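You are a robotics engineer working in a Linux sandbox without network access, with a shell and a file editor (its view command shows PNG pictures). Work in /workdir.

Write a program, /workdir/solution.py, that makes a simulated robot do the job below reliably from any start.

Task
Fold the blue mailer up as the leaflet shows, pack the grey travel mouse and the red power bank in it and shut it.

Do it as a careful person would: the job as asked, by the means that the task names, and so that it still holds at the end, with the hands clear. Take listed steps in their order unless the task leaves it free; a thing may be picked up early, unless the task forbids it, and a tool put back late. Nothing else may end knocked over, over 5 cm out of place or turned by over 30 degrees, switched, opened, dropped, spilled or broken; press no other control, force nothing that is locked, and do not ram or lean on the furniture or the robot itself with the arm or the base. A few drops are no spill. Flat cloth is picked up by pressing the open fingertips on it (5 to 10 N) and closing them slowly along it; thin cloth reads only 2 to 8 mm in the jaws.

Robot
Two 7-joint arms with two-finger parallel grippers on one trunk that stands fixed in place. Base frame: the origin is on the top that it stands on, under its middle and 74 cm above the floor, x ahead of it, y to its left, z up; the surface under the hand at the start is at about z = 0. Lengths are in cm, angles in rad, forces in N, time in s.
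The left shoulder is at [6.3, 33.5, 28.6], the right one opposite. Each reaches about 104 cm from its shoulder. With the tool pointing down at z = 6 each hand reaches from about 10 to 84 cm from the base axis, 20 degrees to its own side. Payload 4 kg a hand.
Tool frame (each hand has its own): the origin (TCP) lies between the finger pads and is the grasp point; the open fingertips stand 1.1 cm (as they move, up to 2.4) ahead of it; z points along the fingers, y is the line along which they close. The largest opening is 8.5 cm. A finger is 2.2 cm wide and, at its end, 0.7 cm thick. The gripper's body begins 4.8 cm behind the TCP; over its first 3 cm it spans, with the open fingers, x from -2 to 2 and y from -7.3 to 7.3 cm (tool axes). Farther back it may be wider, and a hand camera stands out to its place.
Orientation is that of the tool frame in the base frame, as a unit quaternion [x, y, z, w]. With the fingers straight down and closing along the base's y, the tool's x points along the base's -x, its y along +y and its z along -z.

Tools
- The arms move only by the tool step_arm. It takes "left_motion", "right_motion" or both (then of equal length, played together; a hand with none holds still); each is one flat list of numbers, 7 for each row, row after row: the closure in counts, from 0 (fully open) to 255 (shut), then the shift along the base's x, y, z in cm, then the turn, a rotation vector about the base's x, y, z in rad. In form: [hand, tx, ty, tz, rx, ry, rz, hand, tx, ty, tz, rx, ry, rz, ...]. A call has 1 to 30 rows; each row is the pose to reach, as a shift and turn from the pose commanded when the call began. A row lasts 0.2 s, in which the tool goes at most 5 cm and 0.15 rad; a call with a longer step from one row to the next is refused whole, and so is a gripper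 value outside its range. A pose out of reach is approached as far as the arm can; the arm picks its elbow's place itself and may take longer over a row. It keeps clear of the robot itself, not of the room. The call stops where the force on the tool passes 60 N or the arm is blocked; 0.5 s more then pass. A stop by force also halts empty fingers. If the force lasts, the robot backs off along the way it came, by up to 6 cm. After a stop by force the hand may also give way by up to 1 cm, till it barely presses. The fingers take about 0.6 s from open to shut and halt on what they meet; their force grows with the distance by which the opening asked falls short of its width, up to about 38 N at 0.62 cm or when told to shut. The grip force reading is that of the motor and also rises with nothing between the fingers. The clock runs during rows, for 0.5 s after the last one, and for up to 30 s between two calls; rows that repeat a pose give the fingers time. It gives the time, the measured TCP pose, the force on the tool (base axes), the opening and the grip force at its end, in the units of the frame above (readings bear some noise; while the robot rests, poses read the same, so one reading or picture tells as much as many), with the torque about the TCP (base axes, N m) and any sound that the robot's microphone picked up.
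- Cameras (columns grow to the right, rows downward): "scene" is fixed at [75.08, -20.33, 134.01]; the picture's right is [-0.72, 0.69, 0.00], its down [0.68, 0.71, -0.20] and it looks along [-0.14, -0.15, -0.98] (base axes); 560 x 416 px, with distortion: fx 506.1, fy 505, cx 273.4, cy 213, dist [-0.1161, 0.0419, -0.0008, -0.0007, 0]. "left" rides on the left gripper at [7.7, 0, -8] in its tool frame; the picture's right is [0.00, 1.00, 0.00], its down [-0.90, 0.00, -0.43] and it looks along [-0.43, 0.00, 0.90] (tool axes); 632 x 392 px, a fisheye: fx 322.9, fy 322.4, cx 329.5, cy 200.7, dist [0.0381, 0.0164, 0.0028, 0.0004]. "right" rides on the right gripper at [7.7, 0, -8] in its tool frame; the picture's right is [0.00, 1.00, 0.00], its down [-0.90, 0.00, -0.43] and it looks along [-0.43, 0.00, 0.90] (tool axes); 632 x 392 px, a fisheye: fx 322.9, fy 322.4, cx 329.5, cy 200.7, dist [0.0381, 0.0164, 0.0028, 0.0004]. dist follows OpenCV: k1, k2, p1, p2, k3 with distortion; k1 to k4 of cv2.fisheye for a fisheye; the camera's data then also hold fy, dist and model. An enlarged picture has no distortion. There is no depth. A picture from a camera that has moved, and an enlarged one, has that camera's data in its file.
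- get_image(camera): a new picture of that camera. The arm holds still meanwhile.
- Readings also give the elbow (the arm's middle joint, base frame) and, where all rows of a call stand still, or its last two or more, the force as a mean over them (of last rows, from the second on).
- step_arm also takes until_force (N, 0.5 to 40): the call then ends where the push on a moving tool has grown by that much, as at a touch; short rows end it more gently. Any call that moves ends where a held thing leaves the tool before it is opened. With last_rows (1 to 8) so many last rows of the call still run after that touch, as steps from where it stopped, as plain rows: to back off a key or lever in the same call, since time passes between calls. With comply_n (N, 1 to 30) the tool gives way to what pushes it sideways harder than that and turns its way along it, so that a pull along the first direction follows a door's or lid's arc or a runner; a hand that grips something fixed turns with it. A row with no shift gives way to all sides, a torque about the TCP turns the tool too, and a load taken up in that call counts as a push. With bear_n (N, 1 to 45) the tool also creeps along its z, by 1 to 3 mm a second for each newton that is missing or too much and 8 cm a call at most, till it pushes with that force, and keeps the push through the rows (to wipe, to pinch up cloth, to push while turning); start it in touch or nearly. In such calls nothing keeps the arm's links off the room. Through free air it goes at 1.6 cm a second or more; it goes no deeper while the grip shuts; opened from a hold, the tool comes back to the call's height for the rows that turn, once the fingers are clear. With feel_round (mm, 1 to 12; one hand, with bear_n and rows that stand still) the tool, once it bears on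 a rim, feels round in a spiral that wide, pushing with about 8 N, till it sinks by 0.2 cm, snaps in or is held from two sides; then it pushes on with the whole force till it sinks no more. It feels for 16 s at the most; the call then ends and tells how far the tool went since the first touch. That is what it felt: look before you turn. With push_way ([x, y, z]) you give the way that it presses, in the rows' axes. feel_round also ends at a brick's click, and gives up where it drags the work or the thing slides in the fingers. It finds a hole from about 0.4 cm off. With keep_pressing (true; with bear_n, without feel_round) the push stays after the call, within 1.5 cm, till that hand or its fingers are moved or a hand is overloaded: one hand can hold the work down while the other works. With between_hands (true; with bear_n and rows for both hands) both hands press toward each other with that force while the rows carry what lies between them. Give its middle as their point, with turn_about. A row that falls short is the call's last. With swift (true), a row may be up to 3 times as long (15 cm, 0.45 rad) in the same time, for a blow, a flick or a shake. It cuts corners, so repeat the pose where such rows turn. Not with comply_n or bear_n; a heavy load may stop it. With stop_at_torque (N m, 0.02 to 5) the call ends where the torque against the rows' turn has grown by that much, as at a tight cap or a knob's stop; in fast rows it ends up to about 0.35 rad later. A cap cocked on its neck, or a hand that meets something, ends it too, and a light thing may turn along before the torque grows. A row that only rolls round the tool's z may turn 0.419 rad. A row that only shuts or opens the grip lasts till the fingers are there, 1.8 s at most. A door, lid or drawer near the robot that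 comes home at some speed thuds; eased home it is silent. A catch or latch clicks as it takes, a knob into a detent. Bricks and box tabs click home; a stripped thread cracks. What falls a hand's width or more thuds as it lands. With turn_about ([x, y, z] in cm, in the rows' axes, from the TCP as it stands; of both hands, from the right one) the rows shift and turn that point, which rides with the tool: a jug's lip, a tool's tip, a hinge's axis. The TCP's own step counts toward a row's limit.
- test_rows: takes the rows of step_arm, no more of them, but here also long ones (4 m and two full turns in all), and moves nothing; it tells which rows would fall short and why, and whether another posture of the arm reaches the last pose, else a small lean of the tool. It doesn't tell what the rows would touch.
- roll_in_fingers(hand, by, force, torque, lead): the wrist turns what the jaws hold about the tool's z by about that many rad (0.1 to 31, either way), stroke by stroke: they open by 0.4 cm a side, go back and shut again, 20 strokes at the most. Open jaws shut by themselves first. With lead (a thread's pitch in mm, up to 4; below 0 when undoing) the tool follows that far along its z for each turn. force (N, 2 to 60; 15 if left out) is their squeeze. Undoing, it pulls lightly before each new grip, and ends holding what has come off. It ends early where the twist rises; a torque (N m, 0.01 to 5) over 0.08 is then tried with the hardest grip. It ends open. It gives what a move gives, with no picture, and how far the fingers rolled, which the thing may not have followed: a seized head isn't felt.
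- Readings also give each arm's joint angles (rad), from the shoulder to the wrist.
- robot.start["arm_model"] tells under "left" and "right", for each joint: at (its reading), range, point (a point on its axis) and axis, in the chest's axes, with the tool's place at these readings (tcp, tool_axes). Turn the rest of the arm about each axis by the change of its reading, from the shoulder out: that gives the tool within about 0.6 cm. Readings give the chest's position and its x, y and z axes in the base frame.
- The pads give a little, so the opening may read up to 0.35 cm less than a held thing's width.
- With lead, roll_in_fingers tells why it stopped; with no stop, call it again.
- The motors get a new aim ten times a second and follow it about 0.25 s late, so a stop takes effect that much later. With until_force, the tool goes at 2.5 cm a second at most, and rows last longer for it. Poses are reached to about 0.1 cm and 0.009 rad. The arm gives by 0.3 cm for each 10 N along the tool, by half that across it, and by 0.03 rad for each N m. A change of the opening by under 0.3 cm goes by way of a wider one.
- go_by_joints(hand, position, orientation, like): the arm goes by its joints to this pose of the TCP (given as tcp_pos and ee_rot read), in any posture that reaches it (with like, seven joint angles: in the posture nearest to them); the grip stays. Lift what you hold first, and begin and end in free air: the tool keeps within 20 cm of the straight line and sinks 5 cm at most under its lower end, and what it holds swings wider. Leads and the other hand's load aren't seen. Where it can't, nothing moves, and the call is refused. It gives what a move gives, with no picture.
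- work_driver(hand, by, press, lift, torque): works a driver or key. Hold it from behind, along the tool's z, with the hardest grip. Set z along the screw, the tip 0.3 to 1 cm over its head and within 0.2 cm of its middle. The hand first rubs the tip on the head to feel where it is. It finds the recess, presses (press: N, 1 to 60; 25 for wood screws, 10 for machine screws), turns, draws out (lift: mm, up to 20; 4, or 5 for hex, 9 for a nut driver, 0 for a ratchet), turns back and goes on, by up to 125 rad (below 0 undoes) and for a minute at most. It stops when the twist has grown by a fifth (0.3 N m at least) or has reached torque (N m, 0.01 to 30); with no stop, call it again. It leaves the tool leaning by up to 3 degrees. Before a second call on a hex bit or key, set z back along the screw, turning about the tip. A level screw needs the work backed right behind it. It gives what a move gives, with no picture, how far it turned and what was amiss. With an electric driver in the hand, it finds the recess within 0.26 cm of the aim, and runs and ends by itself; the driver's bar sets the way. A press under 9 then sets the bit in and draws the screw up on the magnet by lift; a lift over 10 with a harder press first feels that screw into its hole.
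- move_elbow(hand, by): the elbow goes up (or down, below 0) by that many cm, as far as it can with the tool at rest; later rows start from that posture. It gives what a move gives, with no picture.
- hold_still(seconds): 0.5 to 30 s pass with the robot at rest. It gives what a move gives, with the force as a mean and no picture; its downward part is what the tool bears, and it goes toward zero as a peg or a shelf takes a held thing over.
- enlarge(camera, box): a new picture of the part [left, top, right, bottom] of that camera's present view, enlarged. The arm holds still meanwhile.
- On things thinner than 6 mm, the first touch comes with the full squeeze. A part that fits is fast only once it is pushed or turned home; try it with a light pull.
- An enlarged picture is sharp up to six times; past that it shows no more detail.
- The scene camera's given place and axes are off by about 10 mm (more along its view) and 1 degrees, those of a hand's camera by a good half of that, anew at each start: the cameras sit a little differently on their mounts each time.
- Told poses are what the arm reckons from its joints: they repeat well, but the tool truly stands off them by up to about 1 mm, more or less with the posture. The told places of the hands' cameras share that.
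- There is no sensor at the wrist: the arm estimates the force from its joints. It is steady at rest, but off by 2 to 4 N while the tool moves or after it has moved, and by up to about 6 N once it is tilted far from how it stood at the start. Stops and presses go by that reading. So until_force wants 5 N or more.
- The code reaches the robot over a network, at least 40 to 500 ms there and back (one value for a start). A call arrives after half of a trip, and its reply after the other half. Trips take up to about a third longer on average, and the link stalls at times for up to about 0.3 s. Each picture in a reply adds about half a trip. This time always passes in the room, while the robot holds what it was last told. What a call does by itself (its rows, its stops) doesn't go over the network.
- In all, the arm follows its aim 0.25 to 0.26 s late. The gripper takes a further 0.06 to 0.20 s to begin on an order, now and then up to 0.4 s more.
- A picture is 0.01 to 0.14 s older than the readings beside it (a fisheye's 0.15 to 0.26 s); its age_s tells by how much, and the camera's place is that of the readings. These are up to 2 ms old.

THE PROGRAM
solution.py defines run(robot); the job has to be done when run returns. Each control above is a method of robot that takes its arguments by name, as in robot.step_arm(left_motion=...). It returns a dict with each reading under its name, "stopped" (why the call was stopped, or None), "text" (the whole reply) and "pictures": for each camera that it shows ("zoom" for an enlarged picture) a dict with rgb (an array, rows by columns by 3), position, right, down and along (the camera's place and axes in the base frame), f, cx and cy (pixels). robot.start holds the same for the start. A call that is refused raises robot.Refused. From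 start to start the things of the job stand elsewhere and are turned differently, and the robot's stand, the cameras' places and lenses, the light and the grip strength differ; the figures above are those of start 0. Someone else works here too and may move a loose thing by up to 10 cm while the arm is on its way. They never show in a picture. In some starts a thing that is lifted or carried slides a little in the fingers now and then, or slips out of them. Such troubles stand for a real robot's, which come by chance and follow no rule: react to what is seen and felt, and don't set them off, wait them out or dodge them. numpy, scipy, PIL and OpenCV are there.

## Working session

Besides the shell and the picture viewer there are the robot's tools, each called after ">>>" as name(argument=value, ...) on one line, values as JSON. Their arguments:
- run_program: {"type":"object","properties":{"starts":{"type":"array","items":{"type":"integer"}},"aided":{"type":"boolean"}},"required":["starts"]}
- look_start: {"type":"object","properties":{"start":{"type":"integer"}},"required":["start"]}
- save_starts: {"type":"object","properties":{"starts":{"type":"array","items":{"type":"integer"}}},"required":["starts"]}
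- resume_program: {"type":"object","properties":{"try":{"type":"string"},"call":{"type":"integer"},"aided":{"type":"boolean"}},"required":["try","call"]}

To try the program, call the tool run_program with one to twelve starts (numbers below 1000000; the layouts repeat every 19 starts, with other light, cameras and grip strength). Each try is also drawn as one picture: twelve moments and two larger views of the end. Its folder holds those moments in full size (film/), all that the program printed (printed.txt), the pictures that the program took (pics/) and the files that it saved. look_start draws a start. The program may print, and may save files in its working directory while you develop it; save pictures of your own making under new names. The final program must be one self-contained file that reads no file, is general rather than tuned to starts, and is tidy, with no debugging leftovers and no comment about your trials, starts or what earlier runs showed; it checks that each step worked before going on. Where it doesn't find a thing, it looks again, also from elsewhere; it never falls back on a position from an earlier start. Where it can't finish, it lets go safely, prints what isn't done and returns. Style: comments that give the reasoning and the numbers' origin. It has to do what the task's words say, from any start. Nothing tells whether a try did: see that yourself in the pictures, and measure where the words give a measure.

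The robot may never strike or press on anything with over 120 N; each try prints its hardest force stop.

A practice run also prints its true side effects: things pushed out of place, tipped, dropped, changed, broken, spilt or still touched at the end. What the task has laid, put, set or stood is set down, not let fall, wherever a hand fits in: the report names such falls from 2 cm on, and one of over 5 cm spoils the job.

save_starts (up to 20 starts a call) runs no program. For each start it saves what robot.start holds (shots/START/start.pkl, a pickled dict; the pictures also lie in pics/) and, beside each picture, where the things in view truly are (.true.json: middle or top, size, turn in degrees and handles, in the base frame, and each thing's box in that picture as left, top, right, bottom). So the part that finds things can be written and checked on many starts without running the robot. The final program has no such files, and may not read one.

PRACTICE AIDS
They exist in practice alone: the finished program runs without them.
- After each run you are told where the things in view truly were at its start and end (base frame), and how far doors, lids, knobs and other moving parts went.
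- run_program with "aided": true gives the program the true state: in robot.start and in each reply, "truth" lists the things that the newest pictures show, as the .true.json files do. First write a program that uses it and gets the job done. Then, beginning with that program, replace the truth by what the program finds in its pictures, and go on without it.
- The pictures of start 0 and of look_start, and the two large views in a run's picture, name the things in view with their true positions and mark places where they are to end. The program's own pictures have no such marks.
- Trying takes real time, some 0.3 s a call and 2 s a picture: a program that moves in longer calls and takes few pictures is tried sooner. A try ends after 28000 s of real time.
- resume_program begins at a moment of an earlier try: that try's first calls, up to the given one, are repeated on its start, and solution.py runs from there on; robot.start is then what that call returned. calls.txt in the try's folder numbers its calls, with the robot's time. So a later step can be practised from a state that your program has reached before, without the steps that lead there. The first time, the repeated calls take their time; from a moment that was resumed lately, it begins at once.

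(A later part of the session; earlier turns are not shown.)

```bash
cd /workdir; cat mk.sh; wc -l src/*.py
```

```text
# usage: [S=runs/NNN_startK/mark_123] [TRUST=1] [STOP=word] sh mk.sh [final]
if [ "$1" = final ]; then cat src/*.py > solution.py; else
{ cat src/*.py; if [ -n "$S" ]; then echo "STATE = '$(base64 -w0 $S.pkl)'"; else echo "STATE = None"; fi; echo "LIMIT = ${LIMIT:-35}; TRUST = ${TRUST:-0}; STOP = '$STOP'"; cat dev/hook.py; } > solution.py; fi; python3 -m py_compile solution.py
  161 src/a_geom.py
  102 src/b_arm.py
  133 src/c_hands.py
  238 src/d_eyes.py
   84 src/e_sight.py
  492 src/f_fold.py
  294 src/g_pack.py
   80 src/h_job.py
 1584 total
```

```bash
cd /workdir; cat src/f_fold.py
```

```text
# ------------------------------------------------------------------------------- folding

# Creases spring back to about half of the angle that they were bent to, so each is overbent.
# With the wall in the way of its ears, 148 degrees is as far as a long wall goes.
WALL_OVERBEND, EAR_OVERBEND, TUCK_OVERBEND = 148, 165, 110

# Places for the work, as x along the table's edge, y in from it, and heading against it. Both
# arms reach them with room in their joints. In the first, the right hand gets under the lid
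# from the side. In the second, the mailer's ends face the two arms.
BACK_FOLD_PLACE, WORK_PLACE = (-47, 11, -12), (-48, 15.5, -40)


def outer_face(fold, name, x, y, axes):
    """The pose in which shut fingertips (2.2 by 1.4 cm) touch a panel's outer face."""
    normal = placed(fold)[name][0][:, 2]
    depth = CARD / 2 + 1.1 * abs(normal @ axes[:, 0]) + 0.7 * abs(normal @ axes[:, 1])
    return spot(fold, name, x, y) - normal * depth, axes, 0


def pushing(name, angle, x, y, axes):
    """The same for a panel that hangs on the floor and stands at `angle`."""
    return outer_face({name: angle}, name, x, y, axes)


def backed(pose, distance, gap=None):
    """A pose drawn back along its fingers, maybe with another opening."""
    return pose[0] - distance * pose[1][:, 2], pose[1], pose[2] if gap is None else gap


def raised(pose, height):
    return pose[0] + Z * height, pose[1], pose[2]


class Folder:
    """The steps of the leaflet. Each begins and ends with both hands clear of the mailer."""

    def __init__(self, robot):
        self.hands = Hands(robot)
        self.eyes = Eyes(robot, self.hands)
        self.move = self.hands.move
        self.box = self.table = None
        self.fold = dict.fromkeys(CREASES, 0.0)
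        self.latched, self.work_place = set(), WORK_PLACE

    # ---- looking

    def place(self, box):
        self.box = self.hands.frame = box

    def on_table(self, x, y, heading):
        return Frame(self.table.outward((x, y, 0)), self.table.yaw + heading)

    def lies_at(self, x, y, heading):
        wanted = self.on_table(x, y, heading)
        return np.linalg.norm(self.box.origin - wanted.origin) < 3.5 and abs(wrapped(self.box.yaw - wanted.yaw)) < 8

    def vantage(self, s):
        """Where a hand waits, with its camera on the mailer."""
        if self.fold['wall', 1] > 25:
            return vec(s * 19, -3, 22), leaning(32, s * X, -Y), 4
        if s > 0:
            return vec(20, -2, 22), leaning(35, X, -X), 4
        return vec(-5, 14, 25), leaning(15, Y, -Y), 4

    def rolled_vantage(self, s, roll):
        """The vantage pose, with the camera rolled from the side away from the arm's shoulder."""
        tip, axes, _ = self.vantage(s)
        away = (tip - self.box.inward(self.hands.arms[s].shoulder)) * (1, 1, 0)
        return tip, pointing(axes[:, 2], rot(Z, roll) @ away), FULL

    def look(self, expected=None, stand_back=True):
        """Measure the mailer; `expected` holds the angles that the last step should have left.

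        Without `stand_back` the hands stay at their work, and may hide too much for a measure.
        """
        expected = expected or {}
        self.fold.update(expected)
        for s in self.latched:
            self.fold.update({**UPRIGHT, ('ear', s, 1): 90, ('ear', s, -1): 90,
                              ('outer', s): 90, ('top', s): 82, ('inner', s): 98})
        known = [name for name in CREASES for s in self.latched
                 if name in UPRIGHT or name[:2] in (('ear', s), ('outer', s), ('top', s), ('inner', s))]
        for attempt in range(3 if stand_back else 1):
            if stand_back:
                self.hands.settle({s: backed(self.vantage(s), 5 * attempt) for s in ENDS})
            views = self.eyes.all_views(self.box.outward((0, 4, 4)))
            seen = self.eyes.read_mailer(views, self.box, self.fold, set(expected) - set(known), known)
            if seen:
                self.place(seen[0])
                self.fold = seen[1]
                return
        if stand_back:
            raise Trouble('the mailer is not to be made out in the pictures')

    def survey(self):
        """Find the blank and the table's edge, and true up the cameras on the blank's outline."""
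        eyes, outline = self.eyes, self.eyes.outline
        spread = np.r_[10, 10, 10, np.zeros(len(CREASES))]
        views = [eyes.view(camera, picture) for camera, picture in self.hands.now.get('pictures', {}).items()]
        views = views or [eyes.take(camera) for camera in eyes.fixes]
        state = outline.find_blank(views)
        state, tally = outline.fit(views, state, spread, eyes.fixes, calibrate=True)
        if tally[:, 1].sum() < 100:
            raise Trouble('the flat mailer is not to be seen')
        self.place(Frame(state[:2], state[2]))
        # Only views rolled against each other tell a camera's own offset from the blank's place.
        for s in ENDS:
            self.hands.travel(s, self.rolled_vantage(s, -55))
        near = eyes.all_views(self.box.outward((0, 8, 0)), 40)
        self.move({s: [self.rolled_vantage(s, 35)] for s in ENDS}, turn=0.14)
        near += eyes.all_views(self.box.outward((0, 8, 0)), 40)
        state, tally = outline.fit(near, state, spread, eyes.fixes, calibrate=True)
        if np.any(tally[:, 1] + 10 < 0.75 * tally[:, 0]):
            raise Trouble('the views of the flat mailer disagree')
        self.place(Frame(state[:2], state[2]))
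        self.table = find_table_edge(near, self.box)
        if self.table is None:
            raise Trouble("the table's edge is not to be seen")
        return near + views[:1]

    # ---- holding

    def pinch_front(self, s, lean=25):
        """Take the front wall between the fingers of hand s; gives the grip's pose."""
        # The arms don't reach a wall that leans far out; the jaws stand it up a little as they shut.
        fold = {('wall', -1): np.clip(70, self.fold['wall', -1], self.fold['wall', -1] + 10)}
        wall = placed(fold)['wall', -1][0]
        grip = (spot(fold, ('wall', -1), s * 3.5, -9.25),
                pointing(wall @ rot(Z, s * lean) @ Y, wall @ (-s * X)), 0)
        self.move({s: [raised(backed(grip, 6, 4), 6), backed(grip, 5, 4), backed(grip, 0, 4), grip, grip]})
        self.check_card(s, 'the fingers missed the front wall')
        return grip

    def check_card(self, s, complaint):
        if not CARD - 0.18 < self.hands.opening(s) < CARD + 0.3:
            raise Trouble(complaint)

    def release_front(self, s, grip):
        self.move({s: [backed(grip, 0, 4), backed(grip, 0, 4), backed(grip, 5, 4), raised(backed(grip, 6, 4), 6)]})

    def carry(self, pose, place):
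        """Bring the mailer, which the left hand holds in `pose`, over a new place."""
        self.move({1: [pose]}, step=1, carrying=True)
        self.place(self.on_table(*place))
        try:
            self.move({1: [pose]}, step=1.5, turn=0.05, carrying=True)
            self.check_card(1, 'the mailer slipped out of the fingers')
        except Trouble:
            # It lies under the hand, wherever that has got to.
            tcp, axes = self.hands.measured(1)
            yaw = bearing((axes @ pose[1].T)[:, 0])
            self.place(Frame(tcp + axes[:, 2] * tip_ahead(0) - rot(Z, yaw) @ pose[0], yaw))
            raise

    def hold_end(self, s):
        """Hand s pinches its rolled wall. It leans to the front, out of the lid wing's way."""
        grip = (vec(s * 9.5, -2.5, 3), leaning(20, -Y, -Y), 0)
        beside = (vec(s * 16, -5, 14), leaning(20, s * X - Y, -Y), 3.5)
        self.move({s: [beside, backed(grip, 6, 3.5), backed(grip, 0, 3.5), grip, grip, backed(grip, -0.4)]})
        if self.hands.opening(s) < 0.5:
            raise Trouble('the fingers missed the end wall')
        return [grip, backed(grip, 0, 3), backed(grip, 0, 3), backed(grip, 6, 3), beside]

    def overbend(self, s, name, x, y, axes):
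        """Bend a long wall to WALL_OVERBEND. The arm gives under the load, so it is asked for more."""
        def felt():
            tip, held, _ = self.hands.pose(s, measured=True)
            return min(np.arange(100, 170, 0.5), key=lambda angle: abs(
                (pushing(name, angle, x, y, held)[0] - tip) @ placed({name: angle})[name][0][:, 2]))

        asked = WALL_OVERBEND
        for _ in range(4):
            self.move({s: [pushing(name, asked, x, y, axes)]}, step=0.5)
            short = WALL_OVERBEND - felt()
            if short < 1.5 or np.linalg.norm(self.hands.force(s)) > 28:
                break
            asked += min(1.5 * short, 8)

    # ---- step 2 of the leaflet: the long walls

    def overhang(self):
        """How far the point at which a finger gets under the front wall is beyond the table."""
        return -self.table.inward(self.box.outward((5, -11, 0)))[1]

    def at_edge(self):
        """Whether the front wall can be got at: over the edge, and within the left arm's reach."""
        return (self.overhang() > 2.2 and self.table.inward(self.box.origin)[0] > -64
                and -3 < wrapped(self.box.yaw - self.table.yaw) < 15)

    def slide_to_edge(self):
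        """No finger gets under flat card, so its front wall is pushed out over the table's edge.

        A fingertip stands behind each side flap, next to the back ear: the two steer the blank.
        """
        start = self.box
        heading = np.clip(wrapped(start.yaw - self.table.yaw), 2, 10)
        x, y, _ = self.table.inward(start.origin)
        end = self.on_table(max(x, -61), min(y, -3.5 - (rot(Z, heading) @ vec(5, -11, 0))[1]), heading)
        # Leaning toward the left arm's side, so that both reach; the tips' low edges skim the table.
        touch = {1: (vec(17.0, 6.25, 1.1 * sin(30) - 0.08), leaning(30, X, -X), 0),
                 -1: (vec(-15.9, 7.1, 0.7 * sin(15) - 0.08), leaning(15, X, -Y), 0)}
        behind = {s: (pose[0] + vec(s * 0.5, 0.9, 0), pose[1], 0) for s, pose in touch.items()}
        self.move({s: [raised(behind[s], 10), raised(behind[s], 1.5)] for s in ENDS})
        self.move({s: [behind[s]] for s in ENDS}, step=0.5)
        count = math.ceil((np.linalg.norm(end.origin - start.origin) + 0.3 * abs(wrapped(end.yaw - start.yaw))) / 0.8)
        ways = {s: [touch[s]] for s in ENDS}
        for t in np.arange(1, count + 1) / count:
            there = Frame(start.origin + t * (end.origin - start.origin), start.yaw + t * wrapped(end.yaw - start.yaw))
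            for s, (tip, axes, _) in touch.items():
                ways[s].append((start.inward(there.outward(tip)), start.axes.T @ there.axes @ axes, 0))
        self.move(ways, step=1.5)
        self.place(end)
        self.move({s: [raised(behind[s], 1), raised(behind[s], 10)] for s in ENDS})
        self.look()

    def fold_front(self):
        """The right hand holds the floor down; the left comes up under the front wall."""
        wall = ('wall', -1)
        hold = (vec(3, 3.5, -0.1), leaning(30, Y, -Y), FULL)
        low, high = (pointing(-vec(0.67, -0.74 * sin(deg), 0.74 * cos(deg)), -X) for deg in (42, 30))
        self.move({-1: [raised(hold, 4)], 1: [(vec(7, -17, 13), high, 0)]})
        self.move({-1: [hold]}, step=0.5)
        self.move({1: [(vec(5, -16, -3), low, 0)]})
        self.move({1: [(vec(5, y, z), low, 0) for y, z in ((-11.3, -2.9), (-11, 0), (-10.3, 1.5), (-9, 2.8), (-7, 3.8))]
                   + [pushing(wall, angle, 5, -10.6, high) for angle in (100, 120, 140)]}, step=0.7)
        self.overbend(1, wall, 5, -10.6, high)
        self.move({1: [pushing(wall, angle, 5, -10.6, high) for angle in range(140, 59, -20)]
                   + [(vec(5, -13, 4), low, 0)]}, step=1.5)
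        self.move({-1: [raised(hold, 12)], 1: [(vec(8, -14, 14), high, 0)]})
        self.look({wall: 80})

    def fold_back(self):
        """The left hand lifts the blank by its front wall, so that the right gets under the lid."""
        wall, hinge = ('wall', 1), vec(0, -WALL_Y, 0)
        level = leaning(80, rot(Z, 5) @ -X, -Y)
        grip = self.pinch_front(1, lean=35)

        def tipped(angle, height):
            return raised(swung(grip, hinge, X, angle), height)

        # The folded crease is soft: the grip turns by 55 degrees before the lid's end comes up.
        # 6.5 cm up, the blank passes over whatever lies flat on the table.
        self.carry(tipped(55, 6.5), BACK_FOLD_PLACE)
        self.move({-1: [(vec(-13, 25.5, 22), leaning(35, -X, -Y), 0), (vec(-12, 25.5, 10), leaning(65, -X, -Y), 0)]})
        self.move({-1: [(vec(-11, 25.5, 5.7), level, 0), (vec(-5, 25.5, 5.7), level, 0)]})
        self.move({1: [tipped(*how) for how in ((45, 3), (30, 1.5), (10, 0.5), (-13, 0))]},
                  step=0.7, carrying=True)
        self.check_card(1, 'the mailer slipped out of the fingers')
        self.release_front(1, tipped(-13, 0))
        # Then it holds the right side flap down, which the lid doesn't sweep over.
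        hold = (vec(14.7, 1.3, 0.1), leaning(50, X, -X), 6)
        above = (vec(17, 0, 14), leaning(40, X, -X), 6)
        self.move({1: [above, raised(hold, 5)]})
        self.move({1: [hold]}, step=0.5)
        self.move({-1: [pushing(wall, angle, -5, 25.5, level) for angle in (30, 45, 60)]
                   + [pushing(wall, angle, -4.5, 25.5, leaning(lean, -X, -Y))
                      for angle, lean in ((75, 75), (90, 70), (105, 65))]}, step=1.5)
        # The finger slides down to the wall itself, or the lid's crease would bend instead.
        steep = leaning(55, rot(Z, -30) @ -X, rot(Z, -30) @ -Y)
        self.move({-1: [pushing(wall, 118, -4, 24, steep), pushing(wall, 122, -4, 11, steep)]}, step=1.5)
        self.move({-1: [pushing(wall, angle, -4, 11, steep) for angle in (130, 140)]}, step=0.7)
        self.overbend(-1, wall, -4, 11, steep)
        self.move({-1: [pushing(wall, 140, -4, 11, steep), pushing(wall, 122, -4, 11, steep),
                        pushing(wall, 110, -6, 16, steep), (vec(-14, 11, 12), steep, 0),
                        (vec(-22, 9, 14), steep, 0)]}, step=1.5)
        self.move({1: [raised(hold, 5), above]})
        self.look({wall: 72})

    def turn_to_arms(self):
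        # Leaning, the hand would brush a lid wing that is folded already.
        grip = self.pinch_front(1, lean=25 if self.fold['wing', 1] < 45 else 3)
        self.carry(raised(grip, 2.5), self.work_place)
        self.move({1: [grip]}, step=1)
        self.release_front(1, grip)
        self.look()

    # ---- step 3: the ears

    def fold_ears(self, s):
        """Hand s sweeps its two ears round, nearly flat onto their walls; the other holds the floor."""
        hold = (vec(-s * 4, -0.5, -0.2), leaning(28, -s * X, s * X), 4)
        above = (vec(-s * 12, -0.5, 14), hold[1], 4)
        axes = leaning(50, s * X, -Y)
        self.move({-s: [above, raised(hold, 4)], s: [(vec(s * 22, 0, 13), axes, 0)]})
        self.move({-s: [hold]}, step=0.7)
        for e in (1, -1):
            ear = ('ear', s, e)

            def at(angle):
                return outer_face({('wall', e): self.fold['wall', e], ear: angle}, ear, s * 13.2, e * 7.8, axes)

            # The fingertip comes down 3 cm outside the ear, however far its wall leans out.
            out = WALL_Y + 5.2 * cos(self.fold['wall', e]) + 3
            self.move({s: [(vec(s * x, e * y, z), axes, 0) for x, y, z in ((19, 3, 9), (18.5, out, 7), (13.5, out, 2))]})
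            self.move({s: [at(angle) for angle in range(0, EAR_OVERBEND + 1, 15)]}, step=1)
            self.move({s: [at(140), at(115), at(90), (vec(s * 15, e * 3, 3), axes, 0),
                           (vec(s * 22, 0, 9), axes, 0)]}, step=1.5)
        self.move({-s: [raised(hold, 1.7), above]}, step=2)
        self.look({('ear', s, 1): 83, ('ear', s, -1): 83})

    # ---- step 4: the outer walls

    @staticmethod
    def raising(s, angles):
        """Poses that push a side flap up. The fingers stay near its end till it is steep: lower
        down, its end would catch on the knuckle and bend the inner wall the wrong way."""
        return [pushing(('outer', s), angle, s * np.interp(angle, (65, 78, 86, 92), (20.5, 19, 18, 17)), 0,
                        leaning(min(70, 25 + 1.5 * angle), s * X, -Y)) for angle in angles]

    def raise_flap(self, s):
        """The other hand tips the mailer by its front wall, so that hand s gets under its flap."""
        axes = leaning(50, s * X, -Y)
        self.move({s: [(vec(s * 26, 0, 16), axes, 0), (vec(s * 26, 0, 1.2), axes, 0)]})
        grip, far = self.pinch_front(-s), vec(-s * END_X, 0, 0)
        self.move({-s: [swung(grip, far, Y, -s * 3), swung(raised(grip, 0.7), far, Y, -s * 6)]}, step=1)
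        self.move({s: [(vec(s * 20.8, 0, 1.2), axes, 0)]}, step=1.5)
        self.move({-s: [raised(grip, -0.5)]}, step=0.7)
        self.move({s: self.raising(s, (18, 30, 45, 65, 78, 86, 92))}, step=1)
        self.move({s: self.raising(s, (78, 65, 45, 28)) + [(vec(s * 25, 0, 5), leaning(65, s * X, -Y), 0)]}, step=1.5)
        self.move({s: [(vec(s * 26, 0, 17), axes, 0)], -s: [grip]})
        self.release_front(-s, grip)
        self.look({('outer', s): 42})

    # ---- step 5: the inner walls

    def press_ears(self, s):
        """Hand s presses its two ears down. That stands both long walls up, and pins the mailer.

        An ear meets the floor with its wall at 92 degrees, where the back wall and the lid's wing are
        in the way of the wall that is rolled. The ears stick to the pads, so the back finger then
        leads its ear back again: 0.6 cm make 6 degrees.
        """
        def on_ears(wall, depth):
            _, y, z = spot({('wall', 1): wall, ('ear', 1, 1): 90}, ('ear', 1, 1), 13.6, 10.93)
            return vec(s * 9.8, 0, z - depth), leaning(np.interp(wall, (78, 92), (0, 9)), -Y, -s * X), 2 * (y - 0.7)

        wall = float(np.clip((self.fold['wall', 1] + self.fold['wall', -1]) / 2, 60, 85))
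        self.move({s: [on_ears(wall, -11), on_ears(wall, -3), on_ears(wall, -0.6)]}, step=2)
        self.move({s: [on_ears(wall, -0.6)] * 6}, bear_n=10)
        self.move({s: [on_ears(angle, np.interp(angle, (78, 92), (0.3, 0.6)))
                       for angle in (*np.linspace(wall, 92, 5)[1:], 92)]}, step=0.5)
        self.move({s: [self.hands.pose(s)] * 4}, bear_n=20)
        for _ in range(3):
            tip, axes, gap = self.hands.pose(s)
            self.move({s: [(tip + vec(0, 0.3, 0.15), rot(X, 5) @ axes, gap + 0.6)] * 5}, bear_n=20, keep_pressing=True)
            self.look({('wall', -1): 89, ('wall', 1): 87}, stand_back=False)
            if self.fold['wall', 1] + self.fold['lid'] < 90:
                break
        return [raised(self.hands.pose(s), 6), on_ears(92, -12)]

    def roll_wall(self, s):
        """Hand s stands its flap up and rolls the inner wall over the ears till the tabs click in."""
        def rolling(top, inner, out, lean):
            # One finger keeps the outer wall upright; the other pushes the inner wall, `out` cm
            # from its crease. Starting near the crease makes the top's crease give first.
            fold = {('outer', s): 90, ('top', s): top, ('inner', s): inner}
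            finger = spot(fold, ('inner', s), s * (INNER_X + out), 0, 0)
            gap = max(1.2, (10.05 - s * finger[0]) / cos(lean))
            return finger + gap / 2 * vec(s * cos(lean), 0, -sin(lean)), leaning(lean, s * X, -Y), gap

        def spanning(outer):
            finger = spot({('outer', s): outer}, ('outer', s), s * (END_X + 4.7), 0, -0.3)
            return finger + 4 * vec(-s * cos(60), 0, sin(60)), leaning(60, s * X, -Y), 8

        def astride(height, gap):
            return vec(s * (10.05 - max(gap, 1) / 2), 0, height), leaning(0, X, -Y), gap

        let_go = self.hold_end(-s) if -s in self.latched else self.press_ears(-s)
        parts = [((5, 0, 1.8, 72), (30, 0, 1.8, 65)), ((60, 0, 2, 55), (85, 5, 2.8, 40)),
                 ((95, 20, 3.3, 20), (95, 35, 4, 5), (92, 52, 4.3, 0), (90, 65, 4.4, 0))]
        axes = leaning(50, s * X, -Y)
        if self.fold['top', s] + self.fold['inner', s] < 45:
            self.move({s: [(vec(s * 26, 0, 16), axes, 0), (vec(s * 26, 0, 1.2), axes, 0)]})
            self.move({s: [(vec(s * 21.5, 0, 1.2), axes, 0)] + self.raising(s, (18, 30, 45, 65, 78, 86))}, step=1)
        else:
            # An inner wall that is bent already is taken between the open fingers.
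            self.move({s: [(vec(s * 26, 0, 16), axes, 0), (vec(s * 25, 0, 5), leaning(65, s * X, -Y), 0)]})
            self.move({s: [raised(spanning(15), 1.5)] + [spanning(angle) for angle in (30, 45, 60, 75, 88)]}, step=1)
            parts[:2] = [((85, 5, 2.8, 40),)]
        self.fold.update({('outer', s): 50, ('top', s): 20, ('inner', s): 20})
        for part in parts:
            self.move({s: [rolling(*how) for how in part]}, step=0.5)
            # The creases take up to 6 N. More, and the mailer is about to be shoved away.
            force = self.hands.force(s)
            if s * force[0] > 8.5 or force[2] > 25 or self.hands.opening(s) > self.hands.gap[s] + 1:
                raise Trouble('the inner wall jammed')
        # Squeezed by the tips, deep down, the tabs slide along the floor; a drag then seats them.
        clicks = self.hands.clicks
        self.move({s: [astride(1.3, gap) for gap in (2.9, 2.4, 1.9, 1.4, 0, 0, 0)]})
        if self.hands.opening(s) > 1.8:
            raise Trouble('the inner wall jammed')
        if self.hands.clicks < clicks + 2:
            self.move({s: [astride(-0.9, 0)]}, step=0.3)
        if self.hands.clicks == clicks and -s not in self.latched:
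            # The back wall may still be in the way: the other hand eases off, and the drag is repeated.
            self.move({s: [astride(1.6, 0)]}, step=1)
            self.move({-s: [raised(self.hands.pose(-s, measured=True), 0.6)]})
            self.move({s: [astride(-0.9, 0)]}, step=0.3)
        self.move({s: [astride(1, 0), astride(1, 2.5), astride(1, 2.5), astride(8, 2.5)]})
        if self.hands.clicks == clicks:
            # Tabs may slip in without a sound. A wall that isn't held springs back to under 65 degrees.
            self.look({('outer', s): 80, ('top', s): 70, ('inner', s): 80}, stand_back=False)
        held = self.hands.clicks > clicks or self.stands(s)
        if held:
            self.move({s: [astride(8, 0), astride(8, 0), astride(WALL_TOP + 0.4, 0)]})
            self.move({s: [astride(WALL_TOP - 0.8, 0)]}, step=0.3)
        self.move({s: [astride(9, self.hands.gap[s]), (vec(s * 13, -3, 16), leaning(10, s * X, -Y), 2.5)]})
        self.move({-s: let_go})
        self.look({('outer', s): 90, ('top', s): 80, ('inner', s): 100} if held
                  else {('outer', s): 60, ('top', s): 45, ('inner', s): 45})
        if self.stands(s):
            self.latched.add(s)
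        else:
            self.fold.update({('top', s): 45, ('inner', s): 45})

    def stands(self, s):
        """Whether an end wall was seen to stay upright by itself."""
        return self.fold['outer', s] > 76

    # ---- step 6: the lid's flaps

    def crease_tuck(self):
        """The left hand pinches the tuck flap from the side and turns it over."""
        def grip(angle, gap=0):
            fold = {**UPRIGHT, 'tuck': angle}
            flap = placed(fold)['tuck'][0]
            return spot(fold, 'tuck', 5.0, 26.3), pointing(flap @ rot(Z, 8) @ -X, flap @ -Y), gap

        let_go, now = self.hold_end(-1), max(0.0, self.fold['tuck'])
        self.move({1: [backed(grip(now, 4), 15)]})
        self.move({1: [grip(now, 4), grip(now), grip(now)]})
        self.move({1: [grip(angle) for angle in np.linspace(now, TUCK_OVERBEND, 12)]}, step=1)
        self.move({1: [grip(angle) for angle in (95, 80, 65, 55)]
                   + [grip(55, 3), grip(55, 3), backed(grip(55, 3), 15)]}, step=2)
        self.move({-1: let_go})
        self.look({'tuck': 55})

    def crease_wing(self, s):
        """One open finger of hand s sweeps the wing round while the other backs the lid; then both
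        press it flat. Let back slowly, it stays square to the lid."""
        wing, axes = ('wing', s), leaning(68, s * X, Z)

        def sweeping(angle, out=3.8):
            finger = spot({**UPRIGHT, wing: angle}, wing, s * (WING_X + out), 17.4, 0) + Y * 0.7 * max(0, cos(angle))
            gap = max(WALL_Y + CARD / 2 - finger[1], 0 if angle > 90 else 4.2)
            return finger + vec(s * 0.4 * sin(angle), gap / 2, 0), axes, gap

        let_go, (tip, _, gap) = self.hold_end(-s), sweeping(0)
        self.move({s: [(vec(s * 19, 3, 15), axes, gap), (vec(s * 17, 10, 13), axes, gap), (tip + 1.5 * Y, axes, gap)]})
        self.move({s: [sweeping(angle) for angle in range(0, 166, 15)]}, step=0.7)
        self.move({s: [(sweeping(180)[0] * (1, 0, 1) + Y * 5.8, axes, 0)] * 4})
        self.move({s: [sweeping(angle, 4.2) for angle in (165, 150, 135, 120, 110, 100, 95, 90, 85, 80)]}, step=0.5)
        tip, _, gap = sweeping(80)
        self.move({s: [backed((tip - 0.5 * Y, axes, gap + 1), 12)]})
        self.move({-s: let_go})
        self.look({wing: 90})

    # ---- step 7: the lid

    def shut_lid(self):
        """A fingertip of the right hand leads the tuck flap in behind the front wall, and the lid
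        and its wings follow. The left hand stands behind the box, so that it can't slide away."""
        def leading(lid, tuck, lean=0, gap=6.5, behind=0.0):
            # At first the flap meets the fingertip's outer edge, later its pad's, 0.7 cm farther in.
            edge = 0.7 if lid + tuck < 90 else 0
            finger = spot({**UPRIGHT, 'lid': lid, 'tuck': tuck}, 'tuck', 0, TUCK_Y + 2.9 + edge, 0)
            finger += Y * (behind + edge)
            return finger + vec(0, cos(lean), sin(lean)) * gap / 2, leaning(lean, -Y, -X), gap

        def pressing(lid, gap, lean=0):
            finger = spot({**UPRIGHT, 'lid': lid}, 'lid', 0, TUCK_Y - 5, 0)
            return finger - vec(0, cos(lean), sin(lean)) * gap / 2, leaning(lean, -Y, -X), gap

        # Leaning like this, both fingertips are level with the back wall and the lid clears the hand.
        axes = pointing(vec(-0.54, -0.54, -0.64), vec(-0.35, 0.84, -0.41))
        stop = [(vec(14, 8, 30), axes, 5), (vec(10, 14, 25), axes, 5), (vec(0, 11, 3.6), axes, 5), (vec(0, 7.2, 3.6), axes, 5)]
        self.hands.travel(1, stop[0], 30)
        self.move({1: stop[1:]})
        lid = max(0.0, self.fold['lid'])
        start = leading(lid, min(45, self.fold['tuck']))
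        self.move({-1: [(vec(-16, 2, 27), start[1], start[2]), raised(start, 4), raised(start, 0.5)]})
        self.move({-1: [leading(max(lid, angle), tuck) for angle, tuck
                        in ((0, 50), (0, 65), (5, 75), (12, 78), (20, 82), (33, 92))]}, step=0.7)
        self.move({-1: [leading(43, 105, 5, 6, 0.3)]
                   + [leading(lid, tuck, 10, 5.5, 0.7) for lid, tuck in ((52, 122), (60, 118), (67, 113))]
                   + [pressing(70, 5.2, 8), pressing(73, 6.5), pressing(80, 7), pressing(86, 7)]}, step=0.5)
        self.move({-1: [pressing(96, 7)]}, step=0.3)
        self.move({-1: [raised(pressing(90, 7), 6)]}, step=1)
        self.move({1: [stop[2], stop[1]], -1: [(vec(-12, -2, 22), start[1], 7)]})
        self.look({'lid': 90, 'tuck': 90})
```

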